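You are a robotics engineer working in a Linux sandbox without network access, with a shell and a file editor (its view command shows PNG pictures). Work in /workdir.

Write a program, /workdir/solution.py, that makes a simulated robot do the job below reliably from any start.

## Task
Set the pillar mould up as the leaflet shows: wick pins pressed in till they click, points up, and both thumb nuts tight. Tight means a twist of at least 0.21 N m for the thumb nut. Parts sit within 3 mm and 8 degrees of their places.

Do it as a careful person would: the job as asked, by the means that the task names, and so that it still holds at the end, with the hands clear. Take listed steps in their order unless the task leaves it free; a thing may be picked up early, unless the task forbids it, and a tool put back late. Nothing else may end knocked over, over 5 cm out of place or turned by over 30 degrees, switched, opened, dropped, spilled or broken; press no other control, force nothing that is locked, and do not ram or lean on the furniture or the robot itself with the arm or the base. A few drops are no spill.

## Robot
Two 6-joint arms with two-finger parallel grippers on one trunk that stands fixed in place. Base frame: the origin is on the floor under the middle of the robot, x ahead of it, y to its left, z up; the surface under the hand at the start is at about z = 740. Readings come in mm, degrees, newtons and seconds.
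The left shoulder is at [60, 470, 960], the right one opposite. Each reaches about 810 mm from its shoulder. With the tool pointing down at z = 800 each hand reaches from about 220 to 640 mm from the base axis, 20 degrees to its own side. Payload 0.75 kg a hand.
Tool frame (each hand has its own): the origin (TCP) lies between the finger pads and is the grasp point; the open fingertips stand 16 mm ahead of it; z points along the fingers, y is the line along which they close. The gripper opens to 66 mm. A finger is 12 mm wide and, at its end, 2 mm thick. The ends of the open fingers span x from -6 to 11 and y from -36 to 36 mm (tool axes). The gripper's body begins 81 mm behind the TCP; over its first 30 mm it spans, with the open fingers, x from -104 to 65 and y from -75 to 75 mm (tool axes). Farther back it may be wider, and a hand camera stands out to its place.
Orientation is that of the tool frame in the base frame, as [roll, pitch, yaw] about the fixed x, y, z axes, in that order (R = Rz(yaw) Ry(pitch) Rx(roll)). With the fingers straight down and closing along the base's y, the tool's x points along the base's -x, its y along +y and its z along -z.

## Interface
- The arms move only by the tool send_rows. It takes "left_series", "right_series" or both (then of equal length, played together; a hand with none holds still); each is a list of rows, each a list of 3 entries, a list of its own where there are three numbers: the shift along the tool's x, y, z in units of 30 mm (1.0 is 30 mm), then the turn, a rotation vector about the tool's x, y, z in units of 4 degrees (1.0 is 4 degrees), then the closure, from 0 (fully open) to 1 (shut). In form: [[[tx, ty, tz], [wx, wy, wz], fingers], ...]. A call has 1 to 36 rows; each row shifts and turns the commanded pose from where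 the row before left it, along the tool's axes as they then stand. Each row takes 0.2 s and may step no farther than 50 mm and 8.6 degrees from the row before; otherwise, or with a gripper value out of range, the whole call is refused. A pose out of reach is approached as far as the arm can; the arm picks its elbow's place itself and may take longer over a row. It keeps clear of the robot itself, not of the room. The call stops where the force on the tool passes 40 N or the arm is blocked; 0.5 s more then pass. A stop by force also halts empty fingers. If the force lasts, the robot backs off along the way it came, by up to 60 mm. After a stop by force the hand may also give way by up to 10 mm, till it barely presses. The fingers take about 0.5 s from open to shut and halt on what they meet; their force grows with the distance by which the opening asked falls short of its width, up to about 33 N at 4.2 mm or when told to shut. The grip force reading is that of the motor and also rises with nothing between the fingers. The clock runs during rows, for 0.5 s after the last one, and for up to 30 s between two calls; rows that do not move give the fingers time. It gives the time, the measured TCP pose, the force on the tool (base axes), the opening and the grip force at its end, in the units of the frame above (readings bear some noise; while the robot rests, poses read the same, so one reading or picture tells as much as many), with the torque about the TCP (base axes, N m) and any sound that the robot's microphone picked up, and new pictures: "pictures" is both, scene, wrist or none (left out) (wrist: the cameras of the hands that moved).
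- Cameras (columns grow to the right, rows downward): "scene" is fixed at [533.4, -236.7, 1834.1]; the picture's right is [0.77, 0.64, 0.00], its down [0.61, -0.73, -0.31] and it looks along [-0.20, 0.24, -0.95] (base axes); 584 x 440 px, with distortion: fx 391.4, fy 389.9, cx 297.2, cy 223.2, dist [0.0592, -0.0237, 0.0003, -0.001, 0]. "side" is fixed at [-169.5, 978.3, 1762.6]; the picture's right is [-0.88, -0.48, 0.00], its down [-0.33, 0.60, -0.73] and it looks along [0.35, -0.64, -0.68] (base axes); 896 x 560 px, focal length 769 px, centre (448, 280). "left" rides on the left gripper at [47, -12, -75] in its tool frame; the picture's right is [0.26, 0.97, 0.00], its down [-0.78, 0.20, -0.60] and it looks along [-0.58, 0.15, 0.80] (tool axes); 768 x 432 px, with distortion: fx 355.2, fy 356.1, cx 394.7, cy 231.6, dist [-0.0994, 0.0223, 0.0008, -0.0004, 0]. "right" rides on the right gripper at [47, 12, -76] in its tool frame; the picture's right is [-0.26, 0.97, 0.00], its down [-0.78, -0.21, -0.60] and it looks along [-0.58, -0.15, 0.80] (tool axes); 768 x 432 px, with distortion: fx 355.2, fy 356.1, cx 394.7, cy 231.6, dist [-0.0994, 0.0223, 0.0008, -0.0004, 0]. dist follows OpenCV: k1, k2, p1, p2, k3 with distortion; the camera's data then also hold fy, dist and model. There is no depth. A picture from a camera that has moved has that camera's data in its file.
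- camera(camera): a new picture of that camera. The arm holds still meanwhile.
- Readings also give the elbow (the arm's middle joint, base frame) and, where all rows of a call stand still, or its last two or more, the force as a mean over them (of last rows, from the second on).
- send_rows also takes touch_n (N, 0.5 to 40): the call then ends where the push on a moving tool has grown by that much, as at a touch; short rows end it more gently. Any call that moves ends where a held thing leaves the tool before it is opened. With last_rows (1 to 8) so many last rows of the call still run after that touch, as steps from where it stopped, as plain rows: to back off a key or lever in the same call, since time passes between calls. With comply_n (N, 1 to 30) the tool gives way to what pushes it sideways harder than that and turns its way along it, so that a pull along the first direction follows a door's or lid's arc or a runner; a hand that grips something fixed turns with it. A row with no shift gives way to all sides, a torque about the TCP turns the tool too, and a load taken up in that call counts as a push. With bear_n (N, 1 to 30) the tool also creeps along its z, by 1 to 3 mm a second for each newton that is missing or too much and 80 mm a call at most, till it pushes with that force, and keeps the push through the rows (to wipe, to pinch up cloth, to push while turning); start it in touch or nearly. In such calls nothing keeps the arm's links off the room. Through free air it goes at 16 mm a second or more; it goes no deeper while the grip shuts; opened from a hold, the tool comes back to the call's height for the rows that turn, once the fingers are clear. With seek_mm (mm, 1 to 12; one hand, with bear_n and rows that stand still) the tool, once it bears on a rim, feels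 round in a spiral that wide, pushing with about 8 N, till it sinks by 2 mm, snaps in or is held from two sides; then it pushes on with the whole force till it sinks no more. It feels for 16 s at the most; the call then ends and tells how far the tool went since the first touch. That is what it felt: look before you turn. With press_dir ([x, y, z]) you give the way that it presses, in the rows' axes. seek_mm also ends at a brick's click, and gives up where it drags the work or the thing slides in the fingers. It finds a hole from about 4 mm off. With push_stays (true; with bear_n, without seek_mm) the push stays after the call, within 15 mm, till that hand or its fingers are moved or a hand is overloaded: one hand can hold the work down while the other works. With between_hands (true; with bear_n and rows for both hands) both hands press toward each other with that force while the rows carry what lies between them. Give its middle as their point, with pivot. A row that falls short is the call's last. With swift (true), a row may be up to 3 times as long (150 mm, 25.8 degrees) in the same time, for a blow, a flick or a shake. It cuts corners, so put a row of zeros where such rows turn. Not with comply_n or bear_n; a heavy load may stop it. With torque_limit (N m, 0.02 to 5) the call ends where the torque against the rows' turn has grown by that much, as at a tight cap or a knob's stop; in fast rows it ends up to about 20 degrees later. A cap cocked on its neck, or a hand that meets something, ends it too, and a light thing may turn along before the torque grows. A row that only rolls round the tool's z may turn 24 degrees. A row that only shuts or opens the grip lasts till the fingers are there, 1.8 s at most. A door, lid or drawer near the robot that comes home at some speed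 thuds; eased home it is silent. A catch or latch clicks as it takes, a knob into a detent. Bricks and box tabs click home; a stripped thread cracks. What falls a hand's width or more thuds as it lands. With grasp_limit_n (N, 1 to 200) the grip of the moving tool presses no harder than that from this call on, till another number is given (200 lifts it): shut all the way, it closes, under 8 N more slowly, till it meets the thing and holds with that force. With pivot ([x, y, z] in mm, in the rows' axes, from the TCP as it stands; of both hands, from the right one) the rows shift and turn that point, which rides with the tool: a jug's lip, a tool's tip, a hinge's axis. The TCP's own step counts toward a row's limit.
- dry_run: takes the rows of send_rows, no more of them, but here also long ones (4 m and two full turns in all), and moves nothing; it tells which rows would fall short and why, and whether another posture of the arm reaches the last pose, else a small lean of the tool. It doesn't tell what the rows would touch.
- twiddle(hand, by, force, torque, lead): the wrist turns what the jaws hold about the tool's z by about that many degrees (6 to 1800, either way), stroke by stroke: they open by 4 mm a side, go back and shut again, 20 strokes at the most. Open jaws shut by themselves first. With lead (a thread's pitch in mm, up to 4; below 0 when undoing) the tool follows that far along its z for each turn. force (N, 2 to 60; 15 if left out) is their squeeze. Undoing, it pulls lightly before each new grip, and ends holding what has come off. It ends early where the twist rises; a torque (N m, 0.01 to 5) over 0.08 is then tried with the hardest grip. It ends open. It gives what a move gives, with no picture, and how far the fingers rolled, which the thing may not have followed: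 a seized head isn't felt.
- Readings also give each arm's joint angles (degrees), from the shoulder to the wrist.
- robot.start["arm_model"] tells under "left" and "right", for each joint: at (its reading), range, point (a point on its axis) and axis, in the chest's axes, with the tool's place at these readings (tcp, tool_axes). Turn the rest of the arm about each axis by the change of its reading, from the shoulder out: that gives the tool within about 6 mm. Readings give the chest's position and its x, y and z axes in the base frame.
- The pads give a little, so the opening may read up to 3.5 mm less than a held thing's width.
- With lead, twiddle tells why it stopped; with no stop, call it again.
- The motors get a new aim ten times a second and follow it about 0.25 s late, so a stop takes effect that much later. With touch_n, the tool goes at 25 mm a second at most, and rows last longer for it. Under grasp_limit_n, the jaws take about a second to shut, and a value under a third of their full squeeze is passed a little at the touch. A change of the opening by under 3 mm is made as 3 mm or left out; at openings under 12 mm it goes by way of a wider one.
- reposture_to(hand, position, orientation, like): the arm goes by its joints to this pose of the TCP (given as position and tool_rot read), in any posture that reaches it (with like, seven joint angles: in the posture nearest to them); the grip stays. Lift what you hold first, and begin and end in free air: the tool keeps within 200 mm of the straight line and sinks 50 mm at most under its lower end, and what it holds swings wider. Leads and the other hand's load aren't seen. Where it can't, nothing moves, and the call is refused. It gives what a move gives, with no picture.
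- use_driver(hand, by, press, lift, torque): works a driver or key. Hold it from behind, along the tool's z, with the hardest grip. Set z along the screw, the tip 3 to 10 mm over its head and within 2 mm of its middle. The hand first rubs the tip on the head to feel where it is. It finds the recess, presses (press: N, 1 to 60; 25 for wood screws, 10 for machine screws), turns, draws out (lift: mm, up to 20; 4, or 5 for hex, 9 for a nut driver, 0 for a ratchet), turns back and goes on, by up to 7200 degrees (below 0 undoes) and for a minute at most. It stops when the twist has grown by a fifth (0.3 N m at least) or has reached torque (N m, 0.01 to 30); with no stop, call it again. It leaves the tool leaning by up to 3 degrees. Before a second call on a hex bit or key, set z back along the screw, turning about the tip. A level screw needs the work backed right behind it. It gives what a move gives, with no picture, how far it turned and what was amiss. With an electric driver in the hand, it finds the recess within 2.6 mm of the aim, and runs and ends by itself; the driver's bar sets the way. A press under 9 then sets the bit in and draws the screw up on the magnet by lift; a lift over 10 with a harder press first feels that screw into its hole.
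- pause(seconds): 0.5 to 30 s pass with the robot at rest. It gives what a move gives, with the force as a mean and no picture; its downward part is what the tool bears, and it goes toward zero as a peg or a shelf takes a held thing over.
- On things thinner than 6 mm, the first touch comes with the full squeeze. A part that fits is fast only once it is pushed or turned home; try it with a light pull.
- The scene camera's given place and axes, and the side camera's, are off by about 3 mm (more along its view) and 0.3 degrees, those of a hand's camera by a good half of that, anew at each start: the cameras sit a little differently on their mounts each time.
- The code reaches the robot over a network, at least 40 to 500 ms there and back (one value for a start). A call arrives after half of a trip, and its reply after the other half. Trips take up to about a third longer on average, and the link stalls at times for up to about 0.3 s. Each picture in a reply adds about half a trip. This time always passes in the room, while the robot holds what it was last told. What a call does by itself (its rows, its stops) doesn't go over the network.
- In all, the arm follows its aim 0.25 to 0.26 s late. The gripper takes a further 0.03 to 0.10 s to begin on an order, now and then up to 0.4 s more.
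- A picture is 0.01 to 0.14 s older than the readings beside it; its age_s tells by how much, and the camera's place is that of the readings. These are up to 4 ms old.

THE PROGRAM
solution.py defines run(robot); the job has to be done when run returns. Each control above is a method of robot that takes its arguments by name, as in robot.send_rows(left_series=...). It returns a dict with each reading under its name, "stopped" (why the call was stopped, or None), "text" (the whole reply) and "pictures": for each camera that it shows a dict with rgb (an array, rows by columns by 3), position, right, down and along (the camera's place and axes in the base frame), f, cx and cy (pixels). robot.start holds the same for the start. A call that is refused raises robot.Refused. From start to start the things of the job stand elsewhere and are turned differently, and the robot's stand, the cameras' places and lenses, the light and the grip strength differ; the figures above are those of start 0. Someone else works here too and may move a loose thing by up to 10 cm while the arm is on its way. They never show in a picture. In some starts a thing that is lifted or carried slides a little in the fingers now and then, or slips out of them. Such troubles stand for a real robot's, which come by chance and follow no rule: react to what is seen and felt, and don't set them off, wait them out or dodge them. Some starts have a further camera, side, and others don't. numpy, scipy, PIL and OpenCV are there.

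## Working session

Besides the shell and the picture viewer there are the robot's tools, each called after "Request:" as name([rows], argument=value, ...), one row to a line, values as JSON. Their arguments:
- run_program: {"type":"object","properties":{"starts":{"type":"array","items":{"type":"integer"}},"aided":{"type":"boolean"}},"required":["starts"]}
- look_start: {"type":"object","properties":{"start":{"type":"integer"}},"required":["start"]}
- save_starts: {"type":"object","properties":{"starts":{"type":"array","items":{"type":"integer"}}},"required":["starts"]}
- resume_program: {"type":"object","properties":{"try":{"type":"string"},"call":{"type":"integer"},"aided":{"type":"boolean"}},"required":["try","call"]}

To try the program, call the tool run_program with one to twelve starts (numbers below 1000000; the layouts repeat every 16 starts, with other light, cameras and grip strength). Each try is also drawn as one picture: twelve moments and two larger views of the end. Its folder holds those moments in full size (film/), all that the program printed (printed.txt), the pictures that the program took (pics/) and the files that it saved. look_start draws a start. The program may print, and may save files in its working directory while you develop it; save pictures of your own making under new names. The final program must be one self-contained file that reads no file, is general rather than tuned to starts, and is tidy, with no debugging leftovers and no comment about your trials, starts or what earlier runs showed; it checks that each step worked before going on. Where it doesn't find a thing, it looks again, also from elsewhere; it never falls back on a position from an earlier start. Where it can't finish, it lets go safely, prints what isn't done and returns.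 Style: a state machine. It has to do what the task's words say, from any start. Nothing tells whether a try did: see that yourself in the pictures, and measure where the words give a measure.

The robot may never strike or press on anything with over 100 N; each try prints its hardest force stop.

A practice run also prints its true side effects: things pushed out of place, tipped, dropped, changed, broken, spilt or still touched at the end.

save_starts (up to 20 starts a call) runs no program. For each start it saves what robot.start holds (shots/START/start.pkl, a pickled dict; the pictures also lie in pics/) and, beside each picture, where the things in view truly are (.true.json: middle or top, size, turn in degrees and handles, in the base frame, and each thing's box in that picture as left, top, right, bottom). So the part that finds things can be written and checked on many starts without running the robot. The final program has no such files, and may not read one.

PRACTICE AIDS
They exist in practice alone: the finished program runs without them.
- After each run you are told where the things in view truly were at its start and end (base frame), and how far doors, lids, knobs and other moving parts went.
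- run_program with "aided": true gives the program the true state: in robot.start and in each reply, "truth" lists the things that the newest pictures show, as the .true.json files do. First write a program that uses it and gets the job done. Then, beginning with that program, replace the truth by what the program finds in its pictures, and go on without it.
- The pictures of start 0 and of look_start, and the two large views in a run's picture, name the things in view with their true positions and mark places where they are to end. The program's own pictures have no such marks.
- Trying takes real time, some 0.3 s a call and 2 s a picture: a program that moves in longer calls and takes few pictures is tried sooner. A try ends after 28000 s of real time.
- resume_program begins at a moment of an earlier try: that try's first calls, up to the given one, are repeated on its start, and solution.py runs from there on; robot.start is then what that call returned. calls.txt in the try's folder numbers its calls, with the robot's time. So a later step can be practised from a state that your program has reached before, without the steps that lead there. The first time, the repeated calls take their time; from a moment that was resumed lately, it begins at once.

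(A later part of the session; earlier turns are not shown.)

```bash
cd /workdir && cat src/47_fallen.py src/50_calibrate.py src/55_plan.py; diff -r tmp/src_039 src | grep -n -i "grip" | head -20
```

```text
# ---------------------------------------------------------------- finding a part that has fallen

SIGNS = {PIN: [THIN], BAR: [BLUE], WASHER: [WHITE], NUT: [YELLOW], **{tube: [STEEL, DARK] for tube in TUBES.values()}}
VIEW_SPREAD = np.diag([2, 2, 2, 0.5, 0.5, 0.5]) ** 2


class Hunt:
    """Looks for a part, which may lie anyhow, in pictures that a hand has taken from several sides."""

    def __init__(self, room, arm, views, thing):
        self.room, self.arm, self.views, self.thing, self.part = room, arm, views, thing, thing.model
        chart, self.ballots = Chart(views, room.things, list(self.look_alikes()), 11), []
        for view, shade, mask in zip(chart.views, chart.shades, chart.masks):
            sign = np.nan_to_num(np.max([colour_share(shade, colour) for colour in SIGNS[self.part]], 0) * mask)
            sign = cv2.GaussianBlur(cv2.dilate(sign, np.ones((7, 7))), (0, 0), 2.5) - 0.4
            self.ballots.append((view, np.where(np.isnan(mask), np.maximum(sign, 0), sign)))

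    def look_alikes(self):
        """Corners of the known solids and edges that may hide the part or be taken for it."""
        for thing in self.room.things:
            for solid in thing.model.solids:
                corners = apply(thing.place, solid.corners)
                if isinstance(thing.model, Part) or solid.centre[2] > 40 or DARK in SIGNS[self.part]:
                    yield corners
                elif THIN in SIGNS[self.part]:
                    steps = np.linspace(*corners[solid.edges.T], 5)
                    yield from np.stack([steps[:-1], steps[1:]], 2).reshape(-1, 2, 3)

    def votes(self, points):
        """By how many views points are seen in the part's colour, less those that see them otherwise."""
        inside = np.all((points[..., :2] > self.room.bounds[0]) & (points[..., :2] < self.room.bounds[1]), -1)
        return inside * sum(cv2.remap(ballot, view.project(apply(inv(view.place), points)).astype(np.float32), None, cv2.INTER_LINEAR)
                            for view, ballot in self.ballots)

    def lines(self, near):
        """Votes, middles and directions of the best lines that are as long as the part."""
        side, rng, found = np.arange(-260, 261, 4), np.random.default_rng(0), []
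        grid = (box(side, side, np.arange(-4, 130, 4)) + (*near[:2], TABLE)).reshape(len(side), -1, 3)
        votes, length = self.votes(grid), np.ptp(self.part.cloud, axis=0).max()
        points, odds = grid[votes > 0.7], votes[votes > 0.7] ** 4
        if not len(points):
            return found
        middles, ways = rng.choice(points, 20000, p=odds / odds.sum()), unit(rng.normal(size=(20000, 3)) * (1, 1, 0.6))
        steps = np.linspace(-0.5, 0.5, 21)[:, None] * length
        scores = self.votes(middles[:, None] + ways[:, None] * steps).mean(1)
        while scores.max() > 0.4 and len(found) < 12:
            first = scores.argmax()
            line = np.r_[middles[first], ways[first] * length / 2]
            for spread in (length / 6, 8, 6, 4, 3, 2):
                tries = rng.normal(line, spread, (1500, 6))
                score = self.votes(tries[:, None, :3] + unit(tries[:, None, 3:]) * steps).mean(1)
                line = tries[np.argsort(-score)[:40]].mean(0)
            scores[np.linalg.norm(middles - middles[first], axis=1) < 20 + length / 8] = 0
            if all(norm(line[:3] - middle) > 12 for _, middle, _ in found):
                found.append((score.max(), line[:3], unit(line[3:])))
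        return sorted(found, key=lambda line: -line[0])

    def guesses(self, middle, way):
        """Poses that the part may have along such a line."""
        part, across = self.part, unit(np.cross(Z_AXIS, way))
        if part in (BAR, PIN):
            return [pose(middle, np.c_[way, across, np.cross(way, across)] @ rot_y(90 * (part is PIN))) @ pose(-part.centre)]
        return [pose((*middle[:2], level), rot_z(yaw)) @ part.rest(lean) for level in self.room.levels(middle)[-2:]
                for lean in part.leans for yaw in np.arange(0, 360 if lean % 180 else part.period, 15)]

    def agree(self, place, slack):
        """Fits each view on its own. Gives the share of the outline that shows, and the pose that suits all views."""
        self.thing.put(place, fallen=True)
        fits = [self.room.match(view, self.arm, self.thing, place, 10, (0, -slack, slack), slack) for view in self.views]
        self.thing.put(None, fallen=True)
        weights = [fit.share ** 4 * inv(fit.spread + VIEW_SPREAD) + 1e-4 * np.eye(6) for fit in fits]
        pulls = [weight @ twist_of(inv(place) @ view.place @ fit.pose) for weight, view, fit in zip(weights, self.views, fits)]
        share = sum(fit.count for fit in fits) / sum(len(fit.hits) + 2 for fit in fits)
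        return share, place @ from_twist(np.linalg.solve(sum(weights), sum(pulls)))

    def find(self, near):
        """The part's pose, or None."""
        found = [(0, None)]
        for votes, *line in self.lines(near)[:4]:
            rated = [(0, place) for place in self.guesses(*line)]
            for slack, keep in ((6, 4), (3, 3), (0.5, 1)):
                rated = sorted((self.agree(place, slack) for _, place in rated), key=lambda result: -result[0])[:keep]
            found += [(share + 0.15 * votes, place) for share, place in rated if share > 0.55]
            if found[-1][0] > 1.05:
                break
        score, place = max(found, key=lambda result: result[0])
        return place if score > 0.85 else None


# ---------------------------------------------------------------- calibration

OFFSET_SPREAD = np.array([1.0, 0.5, 0.5, 3.0, 2.0, 4.0])


def fit_mount(view, mount):
    """The camera's pose in the tool, corrected so that the open fingers stand where the picture shows them."""
    cam_tool, parts = inv(mount), fingers(FULL_OPENING)
    start = sweep(view, cam_tool, parts[:2], [(cam_tool, part) for part in parts[2:]], 7)
    return fit_outline(view, start, parts[:2], [(start, part) for part in parts[2:]], cam_tool,
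                       (3, 3, 3, 0.01, 0.01, 0.01), (20, 12, 7, 4, 2.5))


def solve_offsets(arm, sightings, rough):
    """Joint offsets that make all sightings (joints, fit) of a thing agree, and that thing's place."""
    floor = np.diag([0.4, 0.4, 0.4, 0.1, 0.1, 0.1]) ** 2
    weights = [np.linalg.cholesky(np.linalg.inv(fit.spread + floor)).T for _, fit in sightings]

    def place(values):
        return rough @ pose(values[6:9], rot_z(values[9]))

    def misses(values):
        seen = [arm.forward(joints + values[:6]) @ arm.mount @ fit.pose for joints, fit in sightings]
        return np.concatenate([weight @ twist_of(inv(one) @ place(values)) for weight, one in zip(weights, seen)]
                              + [values / np.r_[OFFSET_SPREAD, 5, 5, 1.5, 1.5]])

    values = least_squares(misses, np.r_[arm.offsets, np.zeros(4)], loss="soft_l1", f_scale=2).x
    return values[:6], place(values)


# ---------------------------------------------------------------- where the base has to stand

TRAIL = 250.0
RELAY_EASE = {PIN: 0.0, **{tube: 0.4 for tube in TUBES.values()}}
FOOTPRINT = np.vstack([box(np.linspace(-145, 145, 11), (-45, 45), [0]), box((-145, 145), (-15, 15), [0])])[:, :2]


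class Site:
    """A place on the base that takes a part or, with no part given, where a nut is to be tightened."""

    def __init__(self, part, x, z):
        self.part, self.seat, self.done = part, pose((x, 0, z)), False


def leaflet_steps():
    return [[Site(PIN, x, PLATE_TOP) for x in SEAT_X.values()],
            [Site(TUBES[kind], x, PLATE_TOP) for kind, x in SEAT_X.items()],
            [Site(BAR, 0, SHOULDER)],
            [Site(WASHER, x, SHOULDER + BAR.height) for x in POST_X],
            [Site(NUT, x, NUT_START) for x in POST_X],
            [Site(None, x, NUT_START) for x in POST_X]]


def spots(stands, points):
    """Where points (x, y) of the base lie, for each of its stands (x, y, yaw)."""
    turned = np.exp(1j * np.radians(stands[:, 2:])) * (np.asarray(points) @ (1, 1j))
    return stands[:, None, :2] + np.stack([turned.real, turned.imag], -1)


def stand_of(base):
    return np.array([[*base.position[:2], yaw_of(base.place)]])


def stand_pose(stand):
    return pose((stand[0], stand[1], TABLE), rot_z(stand[2]))


def within_reach(arm, points, height, tilt=0.0, askew=0.0, spare=0.0):
    """Which points (x, y) the tool gets to, when it leans by tilt along a line askew to the arm."""
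    distance, back = np.linalg.norm(points - arm.shoulder[:2], axis=-1), HAND * np.sin(np.radians(tilt))
    rise = height + HAND * np.cos(np.radians(tilt)) - arm.shoulder[2]
    return distance ** 2 + back ** 2 - 2 * distance * back * np.abs(np.cos(np.radians(askew))) + rise ** 2 < (ARM_SPAN - spare) ** 2


class FloorMap:
    """Distance from the given things and from the bounds of the room's things, for points of the table."""

    def __init__(self, room, things):
        self.space = np.minimum(MAP_POINTS[..., :2] - room.bounds[0], room.bounds[1] - MAP_POINTS[..., :2]).min(2) + 10
        for thing in things:
            corners = apply(thing.resting, thing.model.solids[0].corners) * (1, 1, 0)
            self.space = np.minimum(self.space, Shape(np.vstack([corners, corners + 2 * TABLE * Z_AXIS])).distance(MAP_POINTS))

    def __call__(self, points):
        index = np.clip(((points - MAP_CORNER) / MAP_CELL + 0.5).astype(int), 0, np.array(MAP_SIZE) - 1)
        return self.space[index[..., 0], index[..., 1]]


def beside_base(stands, points):
    """Distance from the base's plate, of a point for each stand or of many points for one stand."""
    local = ((points[..., :2] - stands[:, :2]) @ (1, 1j)) * np.exp(-1j * np.radians(stands[:, 2]))
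    return np.hypot(np.maximum(np.abs(local.real) - 145, 0), np.maximum(np.abs(local.imag) - 45, 0))


def pulled(stands, post, direction, length):
    """Stands after a straight pull at a post, in a direction from its outward axis. The base trails behind."""
    outward = stands[:, 2] + 90 - 90 * np.sign(post)
    rest = 2 * np.degrees(np.arctan(np.tan(np.radians(direction) / 2) * np.exp(-length / TRAIL)))
    first, along, last = (np.exp(1j * np.radians(outward + angle)) for angle in (0, direction, direction - rest))
    shift = np.abs(post) * (first - last) + length * along
    return stands + np.c_[shift.real, shift.imag, np.broadcast_to(direction - rest, len(stands))]


class StandPlanner:
    """Searches for pulls at the posts that bring the open sites into reach of the arms that serve them.

    After a dead end it asks for more spare reach and for room round fallen parts, and every other time
    it does not count on handing parts over.
    """

    def __init__(self, room, arms, steps, dead_ends):
        self.room, self.arms, self.steps = room, arms, steps
        self.spare, self.relays = 10 * (dead_ends % 5), dead_ends % 2 == 0
        self.start = stand_of(room.base)
        self.floor = FloorMap(room, room.of(BLOCK, BOARD, LEAFLET))
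        self.loose = [thing for thing in room.things if isinstance(thing.model, Part) and not thing.carrier]
        self.shunned = [thing for thing in self.loose if dead_ends and thing.fallen and beside_base(self.start, thing.middle)[0] > 0]

    def ease(self, stands, site, spare=0.0):
        """How well a site can be served at each stand: 0 if not at all, 1 with an upright tool."""
        part = site.part or NUT
        points = spots(stands, [site.seat[:2, 3]])[:, 0]
        height = TABLE + site.seat[2, 3] + part.grip
        sources = np.array([thing.position[:2] for thing in self.room.spare(part)]).reshape(-1, 2)
        ease = np.zeros(len(stands))
        for arm in self.arms:
            handy = not site.part or np.all((sources[:, 1] * arm.mirror < 0) | within_reach(arm, sources, TABLE + 120))
            away = points - arm.shoulder[:2]
            askew = np.degrees(np.arctan2(away[:, 1], away[:, 0])) - stands[:, 2] if part is BAR else 0
            for tilt in np.arange(0, part.tilt + 1 if site.part else 1, 5):
                worth = (1 - tilt / 100) * (1 if handy else self.relays * RELAY_EASE.get(part, 0.1))
                ease = np.maximum(ease, worth * within_reach(arm, points, height + part.hover(tilt), tilt, askew, spare))
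        return ease

    def worth(self, stands, spare):
        total, open_way = np.zeros(len(stands)), np.ones(len(stands), bool)
        for thing in self.shunned:
            open_way &= beside_base(stands, thing.middle) > 70
        for step in self.steps:
            eases = np.array([self.ease(stands, site, spare) for site in step])
            total += open_way * eases.sum(0)
            open_way &= eases.all(0)
        return np.where(total > 0, total, -5) - self.way_back(stands) / 400

    def way_back(self, stands):
        """How far the base will have to be pulled later, for the arm at the parts board to reach both posts."""
        arm = min(self.arms, key=lambda arm: norm(arm.shoulder - self.room.board.position))
        far = np.linalg.norm(spots(stands, [(x, 0) for x in POST_X]) - arm.shoulder[:2], axis=2).max(1)
        return np.maximum(far - ARM_SPAN, 0) * (self.steps[-1][0].part is not None)

    def headroom(self, stands, post):
        """Distance of a post from the leaflet, at the height of the gripper's body."""
        points = np.c_[spots(stands, [(post, 0)])[:, 0], np.full(len(stands), TABLE + 170)]
        return LEAFLET.solids[0].distance(apply(inv(self.room.leaflet.place), points))

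    def graspable(self, stands, post):
        points = spots(stands, [(post, 0)])[:, 0]
        return np.array([within_reach(arm, points, TABLE + POST_TOP + 35, 35) for arm in self.arms]).T & (self.headroom(stands, post) > 70)[:, None]

    def grazed(self, stands):
        """A bit for each loose thing that is in the base's way."""
        bits = np.zeros(len(stands), int)
        for number, thing in enumerate(self.loose):
            radius = np.linalg.norm((apply(thing.place, thing.model.cloud) - thing.middle)[:, :2], axis=1).max()
            bits |= (beside_base(stands, thing.middle) < min(radius + 18, beside_base(self.start, thing.middle)[0] - 3)) << number
        return bits

    def flagged(self, bits):
        return [thing for number, thing in enumerate(self.loose) if bits >> number & 1]

    def spread(self, stands, grazed):
        """Every stand after one more pull, as rows of x, y, yaw, grazed things, parent, post, direction, length."""
        margin, found = min(15, self.floor(spots(self.start, FOOTPRINT)).min() - 4), [np.zeros((0, 8))]
        for post in POST_X:
            parents, directions = (grid.ravel() for grid in np.meshgrid(np.arange(len(stands)), np.arange(-120, 121, 15)))
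            hands, bits = self.graspable(stands, post)[parents], grazed[parents]
            for length in range(15, 250, 15):
                alive = hands.any(1)
                parents, directions, hands, bits = parents[alive], directions[alive], hands[alive], bits[alive]
                after = pulled(stands[parents], post, directions, length)
                hands &= self.graspable(after, post) & (self.floor(spots(after, FOOTPRINT)).min(1) > margin)[:, None]
                bits |= self.grazed(after)
                found.append(np.c_[after, bits, parents, np.full(len(bits), post), directions, np.full(len(bits), length)][hands.any(1)])
        return np.vstack(found)

    def search(self, depth=4, beam=2500):
        """The best pulls (post, direction, length), and the loose things that stand in their way."""
        stands, grazed, costs, plans = self.start, np.zeros(1, int), np.zeros(1), [[]]
        best, limit = (self.worth(stands, self.spare)[0], [], 0), sum(len(step) for step in self.steps)
        tolls = np.array([sum(9 if thing in self.shunned else 0.4 for thing in self.flagged(bits)) for bits in range(1 << len(self.loose))])
        for _ in range(depth):
            rows = self.spread(stands, grazed) if limit - costs.min() - 0.3 > best[0] else []
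            if not len(rows):
                break
            cost = costs[rows[:, 4].astype(int)] + 0.3 + rows[:, 7] / 2000 + 0.1 * (rows[:, 6] / 120) ** 4
            cost += 0.1 * np.clip(1 - self.floor(spots(rows[:, :3], FOOTPRINT)).min(1) / 35, 0, 1)
            burden = cost + tolls[rows[:, 3].astype(int)]
            score = (self.worth(rows[:, :3], self.spare + 4) + self.worth(rows[:, :3], self.spare + 14)) / 2 - burden
            order = np.argsort(-score)
            cells = np.c_[rows[order, :2] // 15, rows[order, 2] % 360 // 8] @ (1, 200, 40000)
            keep = order[np.sort(np.unique(cells, return_index=True)[1])]
            keep = np.r_[keep[:beam // 2], keep[beam // 2::2 * len(keep) // beam + 1]]
            plans = [plans[int(row[4])] + [tuple(row[5:])] for row in rows[keep]]
            stands, grazed, costs = rows[keep, :3], rows[keep, 3].astype(int), cost[keep]
            if score[keep[0]] > best[0]:
                best = (score[keep[0]], plans[0], grazed[0])
        return best[1], self.flagged(best[2])

    def track(self, pulls):
        """The stands that the base passes through."""
        stands = self.start
        for post, direction, length in pulls:
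            stands = np.vstack([stands] + [pulled(stands[-1:], post, direction, part) for part in np.linspace(0, length, 12)[1:]])
        return stands
3:<                     period=max(360 / SECTION[kind][0], 15), grip=78, width=2 * radius + 5, tilt=0, lift=20, entry=12, leeway=3, headway=111)
5:>                     period=max(360 / SECTION[kind][0], 15), grip=78, width=2 * radius + 5, tilt=0, lift=20, entry=12, leeway=3,
8:<            period=15, grip=16, width=29, tilt=40, lift=22, entry=14.5, leeway=1.1, shade=19, leans=(0, 28, 90, 180))
10:>            period=15, grip=12, width=29, tilt=40, lift=22, entry=14.5, leeway=1.1, shade=19, leans=(0, 28, 90, 180))
57:<         tools = [levelled(nut.place) @ pose((0, 0, NUT.grip), pointing(yaw)) for yaw in range(0, 360, 10)]
65:<         goal = pose(nut.position + (0, 0, NUT.grip + 1), axes)
```

```bash
cd /workdir && sed -i 's/period=15, grip=12, width=29/period=15, grip=14, width=29/' src/10_models.py && python3 build.py && awk '{ if (length($0) > 130) print FILENAME": "FNR": "length($0) }' solution.py | wc -l && awk '{ if (length($0) > 120) n++ } END {print n}' solution.py && awk '{ if (length($0) > 135) print FNR": "length($0)": "$0 }' solution.py; python3 -m pyflakes solution.py 2>&1 | head; cat build.py; cat dev/x_log.py | head -120
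```

```text
2090 lines
26
77
632: 136:         return self.send_rows([[[0, 0, 0], [0, 0, turn / 4], self.closure] for turn in [float(angle) / count] * count + [0]], **options)
1079: 144:     return np.array([(near - spare((near, right), (near, left), -X_AXIS, 65), right - spare((near, right), (far, right), -Y_AXIS, 550 + right)),
1329: 148:         return np.array([within_reach(arm, points, TABLE + POST_TOP + 35, 35) for arm in self.arms]).T & (self.headroom(stands, post) > 70)[:, None]
1354: 137:                 found.append(np.c_[after, bits, parents, np.full(len(bits), post), directions, np.full(len(bits), length)][hands.any(1)])
1361: 140:         tolls = np.array([sum(9 if thing in self.shunned else 0.4 for thing in self.flagged(bits)) for bits in range(1 << len(self.loose))])
1453: 141:                 space = min(self.room.clearance(arm, raised(tool, up), jaws, [thing]) for up in (11 * lies_low(part, place), lift / 2, lift))
1900: 138:             places = leaflet_candidates(view) if thing.model is LEAFLET else Chart([view], self.room.things).candidates(thing.model, 0.45)
1947: 143:         crowd = [thing for thing in planner.loose if not thing.fallen and any(norm(thing.middle - other.middle) < CROWDED for other in astray)]
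2009: 144:             moves = [move for arm in self.hands.nearest_arms(thing.middle) for move in itertools.islice(self.hands.takes(arm, thing, tilts), 4)]
2050: 144:         nut = min((nut for nut in self.room.of(NUT) if nut.carrier is self.base), key=lambda nut: norm(nut.seat[:3, 3] - self.site.seat[:3, 3]))
python3.13: No module named pyflakes
import glob,sys
s=''.join(open(f).read() for f in sorted(glob.glob('/workdir/src/*.py')))
for f in sys.argv[1:]: s+='\n\n'+open('/workdir/dev/'+f+'.py').read()
open('/workdir/solution.py','w').write(s); compile(s,'solution.py','exec'); print(len(s.splitlines()),'lines')
import pickle,sys,time
np.set_printoptions(suppress=True,linewidth=200,precision=2)
_LOG=open('log.txt','w'); _N=[0]; _STATE={'truth':None}
def note(*a): print(_N[0],*a,file=_LOG,flush=True)
def _chain():
    f=sys._getframe(2); n=[]
    while f and f.f_code.co_name!='run': n.append(f.f_code.co_name); f=f.f_back
    return '<'.join([x for x in n if x not in('send','send_rows','_send_rows','follow','wrapped')][:3])
class Spy:
    def __init__(s,robot): s.r=robot; s.start=robot.start; s.Refused=robot.Refused; s.n=0
    def __getattr__(s,name):
        def call(**kw):
            r=getattr(s.r,name)(**kw); _N[0]+=1
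            if r.get('truth'): _STATE['truth']=r['truth']
            if name=='camera' and kw['camera']=='scene': pickle.dump(r['pictures']['scene'],open('scene.pkl' if _N[0]<9 else 'scene_%04d.pkl'%_N[0],'wb'))
            if name=='camera': note('camera',kw['camera'],_chain()); return r
            side=kw.get('hand') or ('left' if 'left_series' in kw else 'right')
            extra=[l for l in r['text'].split('\n') if l and not l.startswith(('t:','left_','right_','chest','picture','truth','stops so')) and 'joints allow' not in l]
            note(_chain(),side[0],'t%.0f'%r['t'],np.array(r[side+'_position']),'F',np.array(r[side+'_wrist_force']).round(),'T',r[side+'_wrist_torque'][2],'w',r[side+'_gripper_width'],int(r[side+'_finger_force']),' | '.join(extra)[:300])
            return r
        return call
_fit=fit_outline
def _draw(view,f,shapes,covers):
    if not hasattr(view,'im'): view.im=cv2.resize(view.rgb[:,:,::-1].astype(np.uint8),None,fx=2,fy=2,interpolation=cv2.INTER_CUBIC); view.n=_N[0]
    for p in (Outline(view,f.pose,shapes,covers,4).pixels+0.5)*2-0.5: cv2.circle(view.im,(int(round(p[0])),int(round(p[1]))),1,(0,255,0) if f.share>0.6 else (255,0,255),-1)
    cv2.imwrite('fit_%04d.jpg'%view.n,view.im[::-1,::-1],[cv2.IMWRITE_JPEG_QUALITY,85])
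def fit_outline(view,start,shapes,covers,prior,*a,**k):
    f=_fit(view,start,shapes,covers,prior,*a,**k); who=sys._getframe(1).f_code.co_name; who=sys._getframe(2).f_code.co_name if who=='match' else who; f.shapes,f.covers=shapes,covers
    if who not in('sight','calibrate','refine','sight_pin') or view.size[0]!=768: return f
    th=sys._getframe(1).f_locals.get('thing')
    note('   fit',th.model.name if th else who,'%.2f'%f.share,f.count,'d',twist_of(inv(prior)@f.pose).round(1)); _draw(view,f,shapes,covers)
    return f
_ch=Hands.check_hold
def _check_hold(s,arm,view,*a,**k):
    h=arm.hold; pickle.dump(dict(rgb=cv2.imencode('.png',view.rgb.astype(np.uint8))[1],focal=view.focal,middle=view.middle,dist=view.dist,mount=arm.mount,hold=h,opening=arm.opening,name=arm.load.model.name,tool=arm.tool),open('hold_%04d.pkl'%_N[0],'wb'))
    f=_ch(s,arm,view,*a,**k); _draw(view,Fit(inv(arm.mount)@arm.hold,f.hits),PIN_ENDS if arm.load.model is PIN else f.shapes,f.covers); g=(0,0,arm.load.model.grip-8)
    note('   hold',arm.load.model.name,'%.2f'%f.share,f.count,'slid',(apply(arm.hold,g)-apply(h,g)).round(1),rotvec(arm.hold[:3,:3]@h[:3,:3].T).round(1)); return f
Hands.check_hold=_check_hold
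def tru(name,near=None):
    T=[t for t in _STATE['truth'] or [] if name in t['name']]
    if near is not None: T=sorted(T,key=lambda t:norm(np.array(t['centre'][:2])-near[:2]))[:1]
    return [(t['centre'],t['yaw'],t['tilt']) for t in T]
def _traced(cls,name,show):
    f=getattr(cls,name)
    def wrapped(s,*a,**k):
        r=f(s,*a,**k); note('##',name,*show(s,r,*a)); return r
    setattr(cls,name,wrapped)
def _tilt(g): return round(float(np.degrees(np.arccos(-g[2,2]))))
_traced(Job,'choose',lambda s,r:(r.name,s.next_pull and np.array(s.next_pull)) if r.name=='PULL' else (r.name,s.move.arm.side,s.move.thing.model.name,'tilt',_tilt(s.move.take),s.site.seat[0,3] if s.site else (s.spot[:3,3].round(),round(lean_of(s.spot)),round(s.move.take[2,3]))) if r.name=='PICK' else (r.name,))
def _miss(arm,door):
    f=sys._getframe(1)
    while 'seen' not in f.f_locals: f=f.f_back
    return rot_z(-yaw_of(arm.tool))@((arm.tool@arm.hold)[:3,3]-f.f_locals['seen'][:3,3])
_traced(Hands,'probe',lambda s,r,arm,door:(arm.load.model.name,'tilt',_tilt(arm.tool),_miss(arm,door)))
_traced(Hands,'sink',lambda s,r,arm,door:(r,_miss(arm,door)))
_traced(Hands,'click',lambda s,r,arm,door:(r,_miss(arm,door)))
_traced(Hands,'fit',lambda s,r,*a:(r,))
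_traced(Hands,'set_down',lambda s,r,*a:())
_traced(Hands,'pull',lambda s,r,base,*a:(r,base.position,'%.1f'%yaw_of(base.place),tru('base')))
_traced(Job,'search',lambda s,r:(s.room.bounds.round().tolist(),[(t.model.name[:5],*np.r_[t.position[:2],yaw_of(t.place)].round().astype(int).tolist()) for t in s.room.things if not t.carrier]))
_traced(Hands,'calibrate',lambda s,r,arm,base:(arm.side,r,arm.offsets))
_traced(Hands,'tighten',lambda s,r,arm,nut:(arm.side,))
_traced(Hands,'wring',lambda s,r,arm,room:('%.2f'%r,))
_FOL=[]; _fol=Arm.follow
def follow(s,path,learn=True):
    a=(s.joints.copy(),s.aim.copy(),s.sag.copy(),s.play.copy()); _fol(s,path,learn); _FOL.append((_N[0],s.side,sys._getframe(1).f_code.co_name,learn,*a,np.array(path[-4:]),s.aim.copy(),s.joints.copy()))
Arm.follow=follow
_print=print
def print(*a,**k):
    _print(*a,**k)
    if not k: note('## !!',*a)
def run(robot):
    try: Job(Spy(robot)).run()
    finally: pickle.dump(_FOL,open('follow.pkl','wb'))
def pack(v): return dict(rgb=cv2.imencode('.png',v.rgb.astype(np.uint8))[1],focal=v.focal,middle=v.middle,dist=v.dist,place=v.place,robot_parts=v.robot_parts)
def snap(R,arm,th,views,**k): return dict(views=[pack(v) for v in views],name=th.model.name,index=R.inventory.index(th),side=arm.side,mount=arm.mount,offsets=arm.offsets,opening=arm.opening,bounds=R.bounds,state=[(o.seat,o.carrier and R.inventory.index(o.carrier),o.fallen) for o in R.inventory],truth=_STATE['truth'],**k)
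_hf=Hunt.find
def _find(s,near):
    pickle.dump(snap(s.room,s.arm,s.thing,s.views,near=near),open('hunt_%04d.pkl'%_N[0],'wb')); p=_hf(s,near)
    note('## hunt',s.part.name,*(('none',) if p is None else (apply(p,s.part.centre).round(),'lean',round(lean_of(p)),tru(s.part.name.split()[0],apply(p,s.part.centre))))); return p
Hunt.find=_find
_cp=Room.check_point
def _check_point(s,view,pin):
    pickle.dump(snap(s,sys._getframe(1).f_locals['arm'],pin,[view]),open('point_%04d.pkl'%_N[0],'wb')); r=_cp(s,view,pin); note('## point',r,'%.2f'%pin.point_evidence); return r
Room.check_point=_check_point
```

```bash
cd /workdir && awk '{ if (length($0) > 128) print FILENAME":"FNR": "length($0)": "$0 }' src/*.py; cat dev/sub.py
```

```text
src/10_models.py:38: 134: TRUNK = [Shape(box((-200, 158), (-600, 600), (0, 888)))] + [Shape(box((-50, 170), (y - 110, y + 110), (0, 980))) for y in (-470, 470)]
src/10_models.py:66: 132:     def __init__(self, name, solids, faces, period, grip, width, tilt, lift, entry, leeway, headway=18.0, shade=0.0, leans=(0, 90)):
src/25_held.py:7: 135:     starts = [prior] + [sweep(view, prior, marks, covers, *grid, pads) for grid in ((3, (0,), 2.0), (14, (0,), 3.0), (14, turns, 3.0))]
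src/30_arm.py:132: 136:         return self.send_rows([[[0, 0, 0], [0, 0, turn / 4], self.closure] for turn in [float(angle) / count] * count + [0]], **options)
src/40_room.py:73: 132:         self.inventory += [Thing(part, pose(at), holder) for holder in (self.board, self.block) for part, at in STOCK[holder.model]]
src/40_room.py:150: 132:         for _, leg in itertools.groupby(best_path[::-1][::2][::-1], lambda joints: norm(arm.forward(joints)[:3, 3] - ends[1]) < 55):
src/40_room.py:237: 129:             before, turns = thing.seat, range(-12, 13, 3) if thing.model.period >= 180 else np.arange(0, thing.model.period, 7.5)
src/45_survey.py:48: 129:                 self.shades.append(np.log((cv2.GaussianBlur(view.rgb, (0, 0), 0.8) + 5) / (np.percentile(bare, 55, axis=0) + 5)))
src/45_survey.py:57: 134:         layers = [cv2.remap(colour_share(shade, colour) * mask, self.pixels(view, height), None, cv2.INTER_LINEAR, borderValue=np.nan)
src/45_survey.py:100: 144:     return np.array([(near - spare((near, right), (near, left), -X_AXIS, 65), right - spare((near, right), (far, right), -Y_AXIS, 550 + right)),
src/47_fallen.py:34: 134:         return inside * sum(cv2.remap(ballot, view.project(apply(inv(view.place), points)).astype(np.float32), None, cv2.INTER_LINEAR)
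src/55_plan.py:44: 132:     return distance ** 2 + back ** 2 - 2 * distance * back * np.abs(np.cos(np.radians(askew))) + rise ** 2 < (ARM_SPAN - spare) ** 2
src/55_plan.py:89: 133:         self.shunned = [thing for thing in self.loose if dead_ends and thing.fallen and beside_base(self.start, thing.middle)[0] > 0]
src/55_plan.py:130: 148:         return np.array([within_reach(arm, points, TABLE + POST_TOP + 35, 35) for arm in self.arms]).T & (self.headroom(stands, post) > 70)[:, None]
src/55_plan.py:137: 130:             bits |= (beside_base(stands, thing.middle) < min(radius + 18, beside_base(self.start, thing.middle)[0] - 3)) << number
src/55_plan.py:155: 137:                 found.append(np.c_[after, bits, parents, np.full(len(bits), post), directions, np.full(len(bits), length)][hands.any(1)])
src/55_plan.py:162: 140:         tolls = np.array([sum(9 if thing in self.shunned else 0.4 for thing in self.flagged(bits)) for bits in range(1 << len(self.loose))])
src/55_plan.py:185: 130:             stands = np.vstack([stands] + [pulled(stands[-1:], post, direction, part) for part in np.linspace(0, length, 12)[1:]])
src/60_skills.py:68: 141:                 space = min(self.room.clearance(arm, raised(tool, up), jaws, [thing]) for up in (11 * lies_low(part, place), lift / 2, lift))
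src/60_skills.py:80: 132:         yaw, shorts, skews = {90: (0, (0, 11), (0, 10, -10, 20, -20)), 60: (30, (0, 6), (0, 8, -8))}.get(part.period, (0, [0], [0]))
src/60_skills.py:107: 132:         for swing, tilts in ((0, (15, 30, 45)), (-40, (-10, 5, 20, 35)), (-85, (15, 0, 30)), (40, (20, 5, 35)), (85, (-10, 5, 20))):
src/60_skills.py:134: 134:         alike = [other for other in self.room.inventory if PATCHES.get(other.model) == PATCHES.get(thing.model) and not other.carrier]
src/60_skills.py:153: 130:             target = np.r_[np.clip((thing.last_seen + shift)[:2], self.room.bounds[0] + 60, self.room.bounds[1] - 60), TABLE + 25]
src/60_skills.py:183: 129:             blots = [(self.room.base.place, seat) for seat in SEATS.values()] + [(self.room.block.place, hole) for hole in HOLES]
src/60_skills.py:210: 131:         goal, low = (thing.resting if thing.fallen else thing.place) @ move.take, not thing.carrier and lies_low(part, thing.place)
src/60_skills.py:381: 133:         for leg in [tools[:1]] * 2 + [tools[first:first + 5] for first in range(1, len(tools), 5)] + [[raised(tools[-1], -2.5)] * 2]:
src/60_skills.py:465: 132:                 start = sweep(view, prior, BASE.marks[:3], covers, *((15, (0,)) if sightings else (60, turn + np.arange(-8, 9, 4))))
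src/80_job.py:41: 138:             places = leaflet_candidates(view) if thing.model is LEAFLET else Chart([view], self.room.things).candidates(thing.model, 0.45)
src/80_job.py:88: 143:         crowd = [thing for thing in planner.loose if not thing.fallen and any(norm(thing.middle - other.middle) < CROWDED for other in astray)]
src/80_job.py:150: 144:             moves = [move for arm in self.hands.nearest_arms(thing.middle) for move in itertools.islice(self.hands.takes(arm, thing, tilts), 4)]
src/80_job.py:151: 134:             if self.find_spot(thing, moves, track) or toppled and 90 in thing.model.leans and self.find_spot(thing, moves, track, 90):
src/80_job.py:191: 144:         nut = min((nut for nut in self.room.of(NUT) if nut.carrier is self.base), key=lambda nut: norm(nut.seat[:3, 3] - self.site.seat[:3, 3]))
def sub(f,a,b):
    f='/workdir/'+f; s=open(f).read(); assert s.count(a)==1,(f,a,s.count(a)); open(f,'w').write(s.replace(a,b))
def cut(f,a,b,new):
    f='/workdir/'+f; s=open(f).read(); assert s.count(a)==1,(f,a,s.count(a)); i=s.index(a); j=s.index(b,i) if b else len(s); open(f,'w').write(s[:i]+new+s[j:])
```

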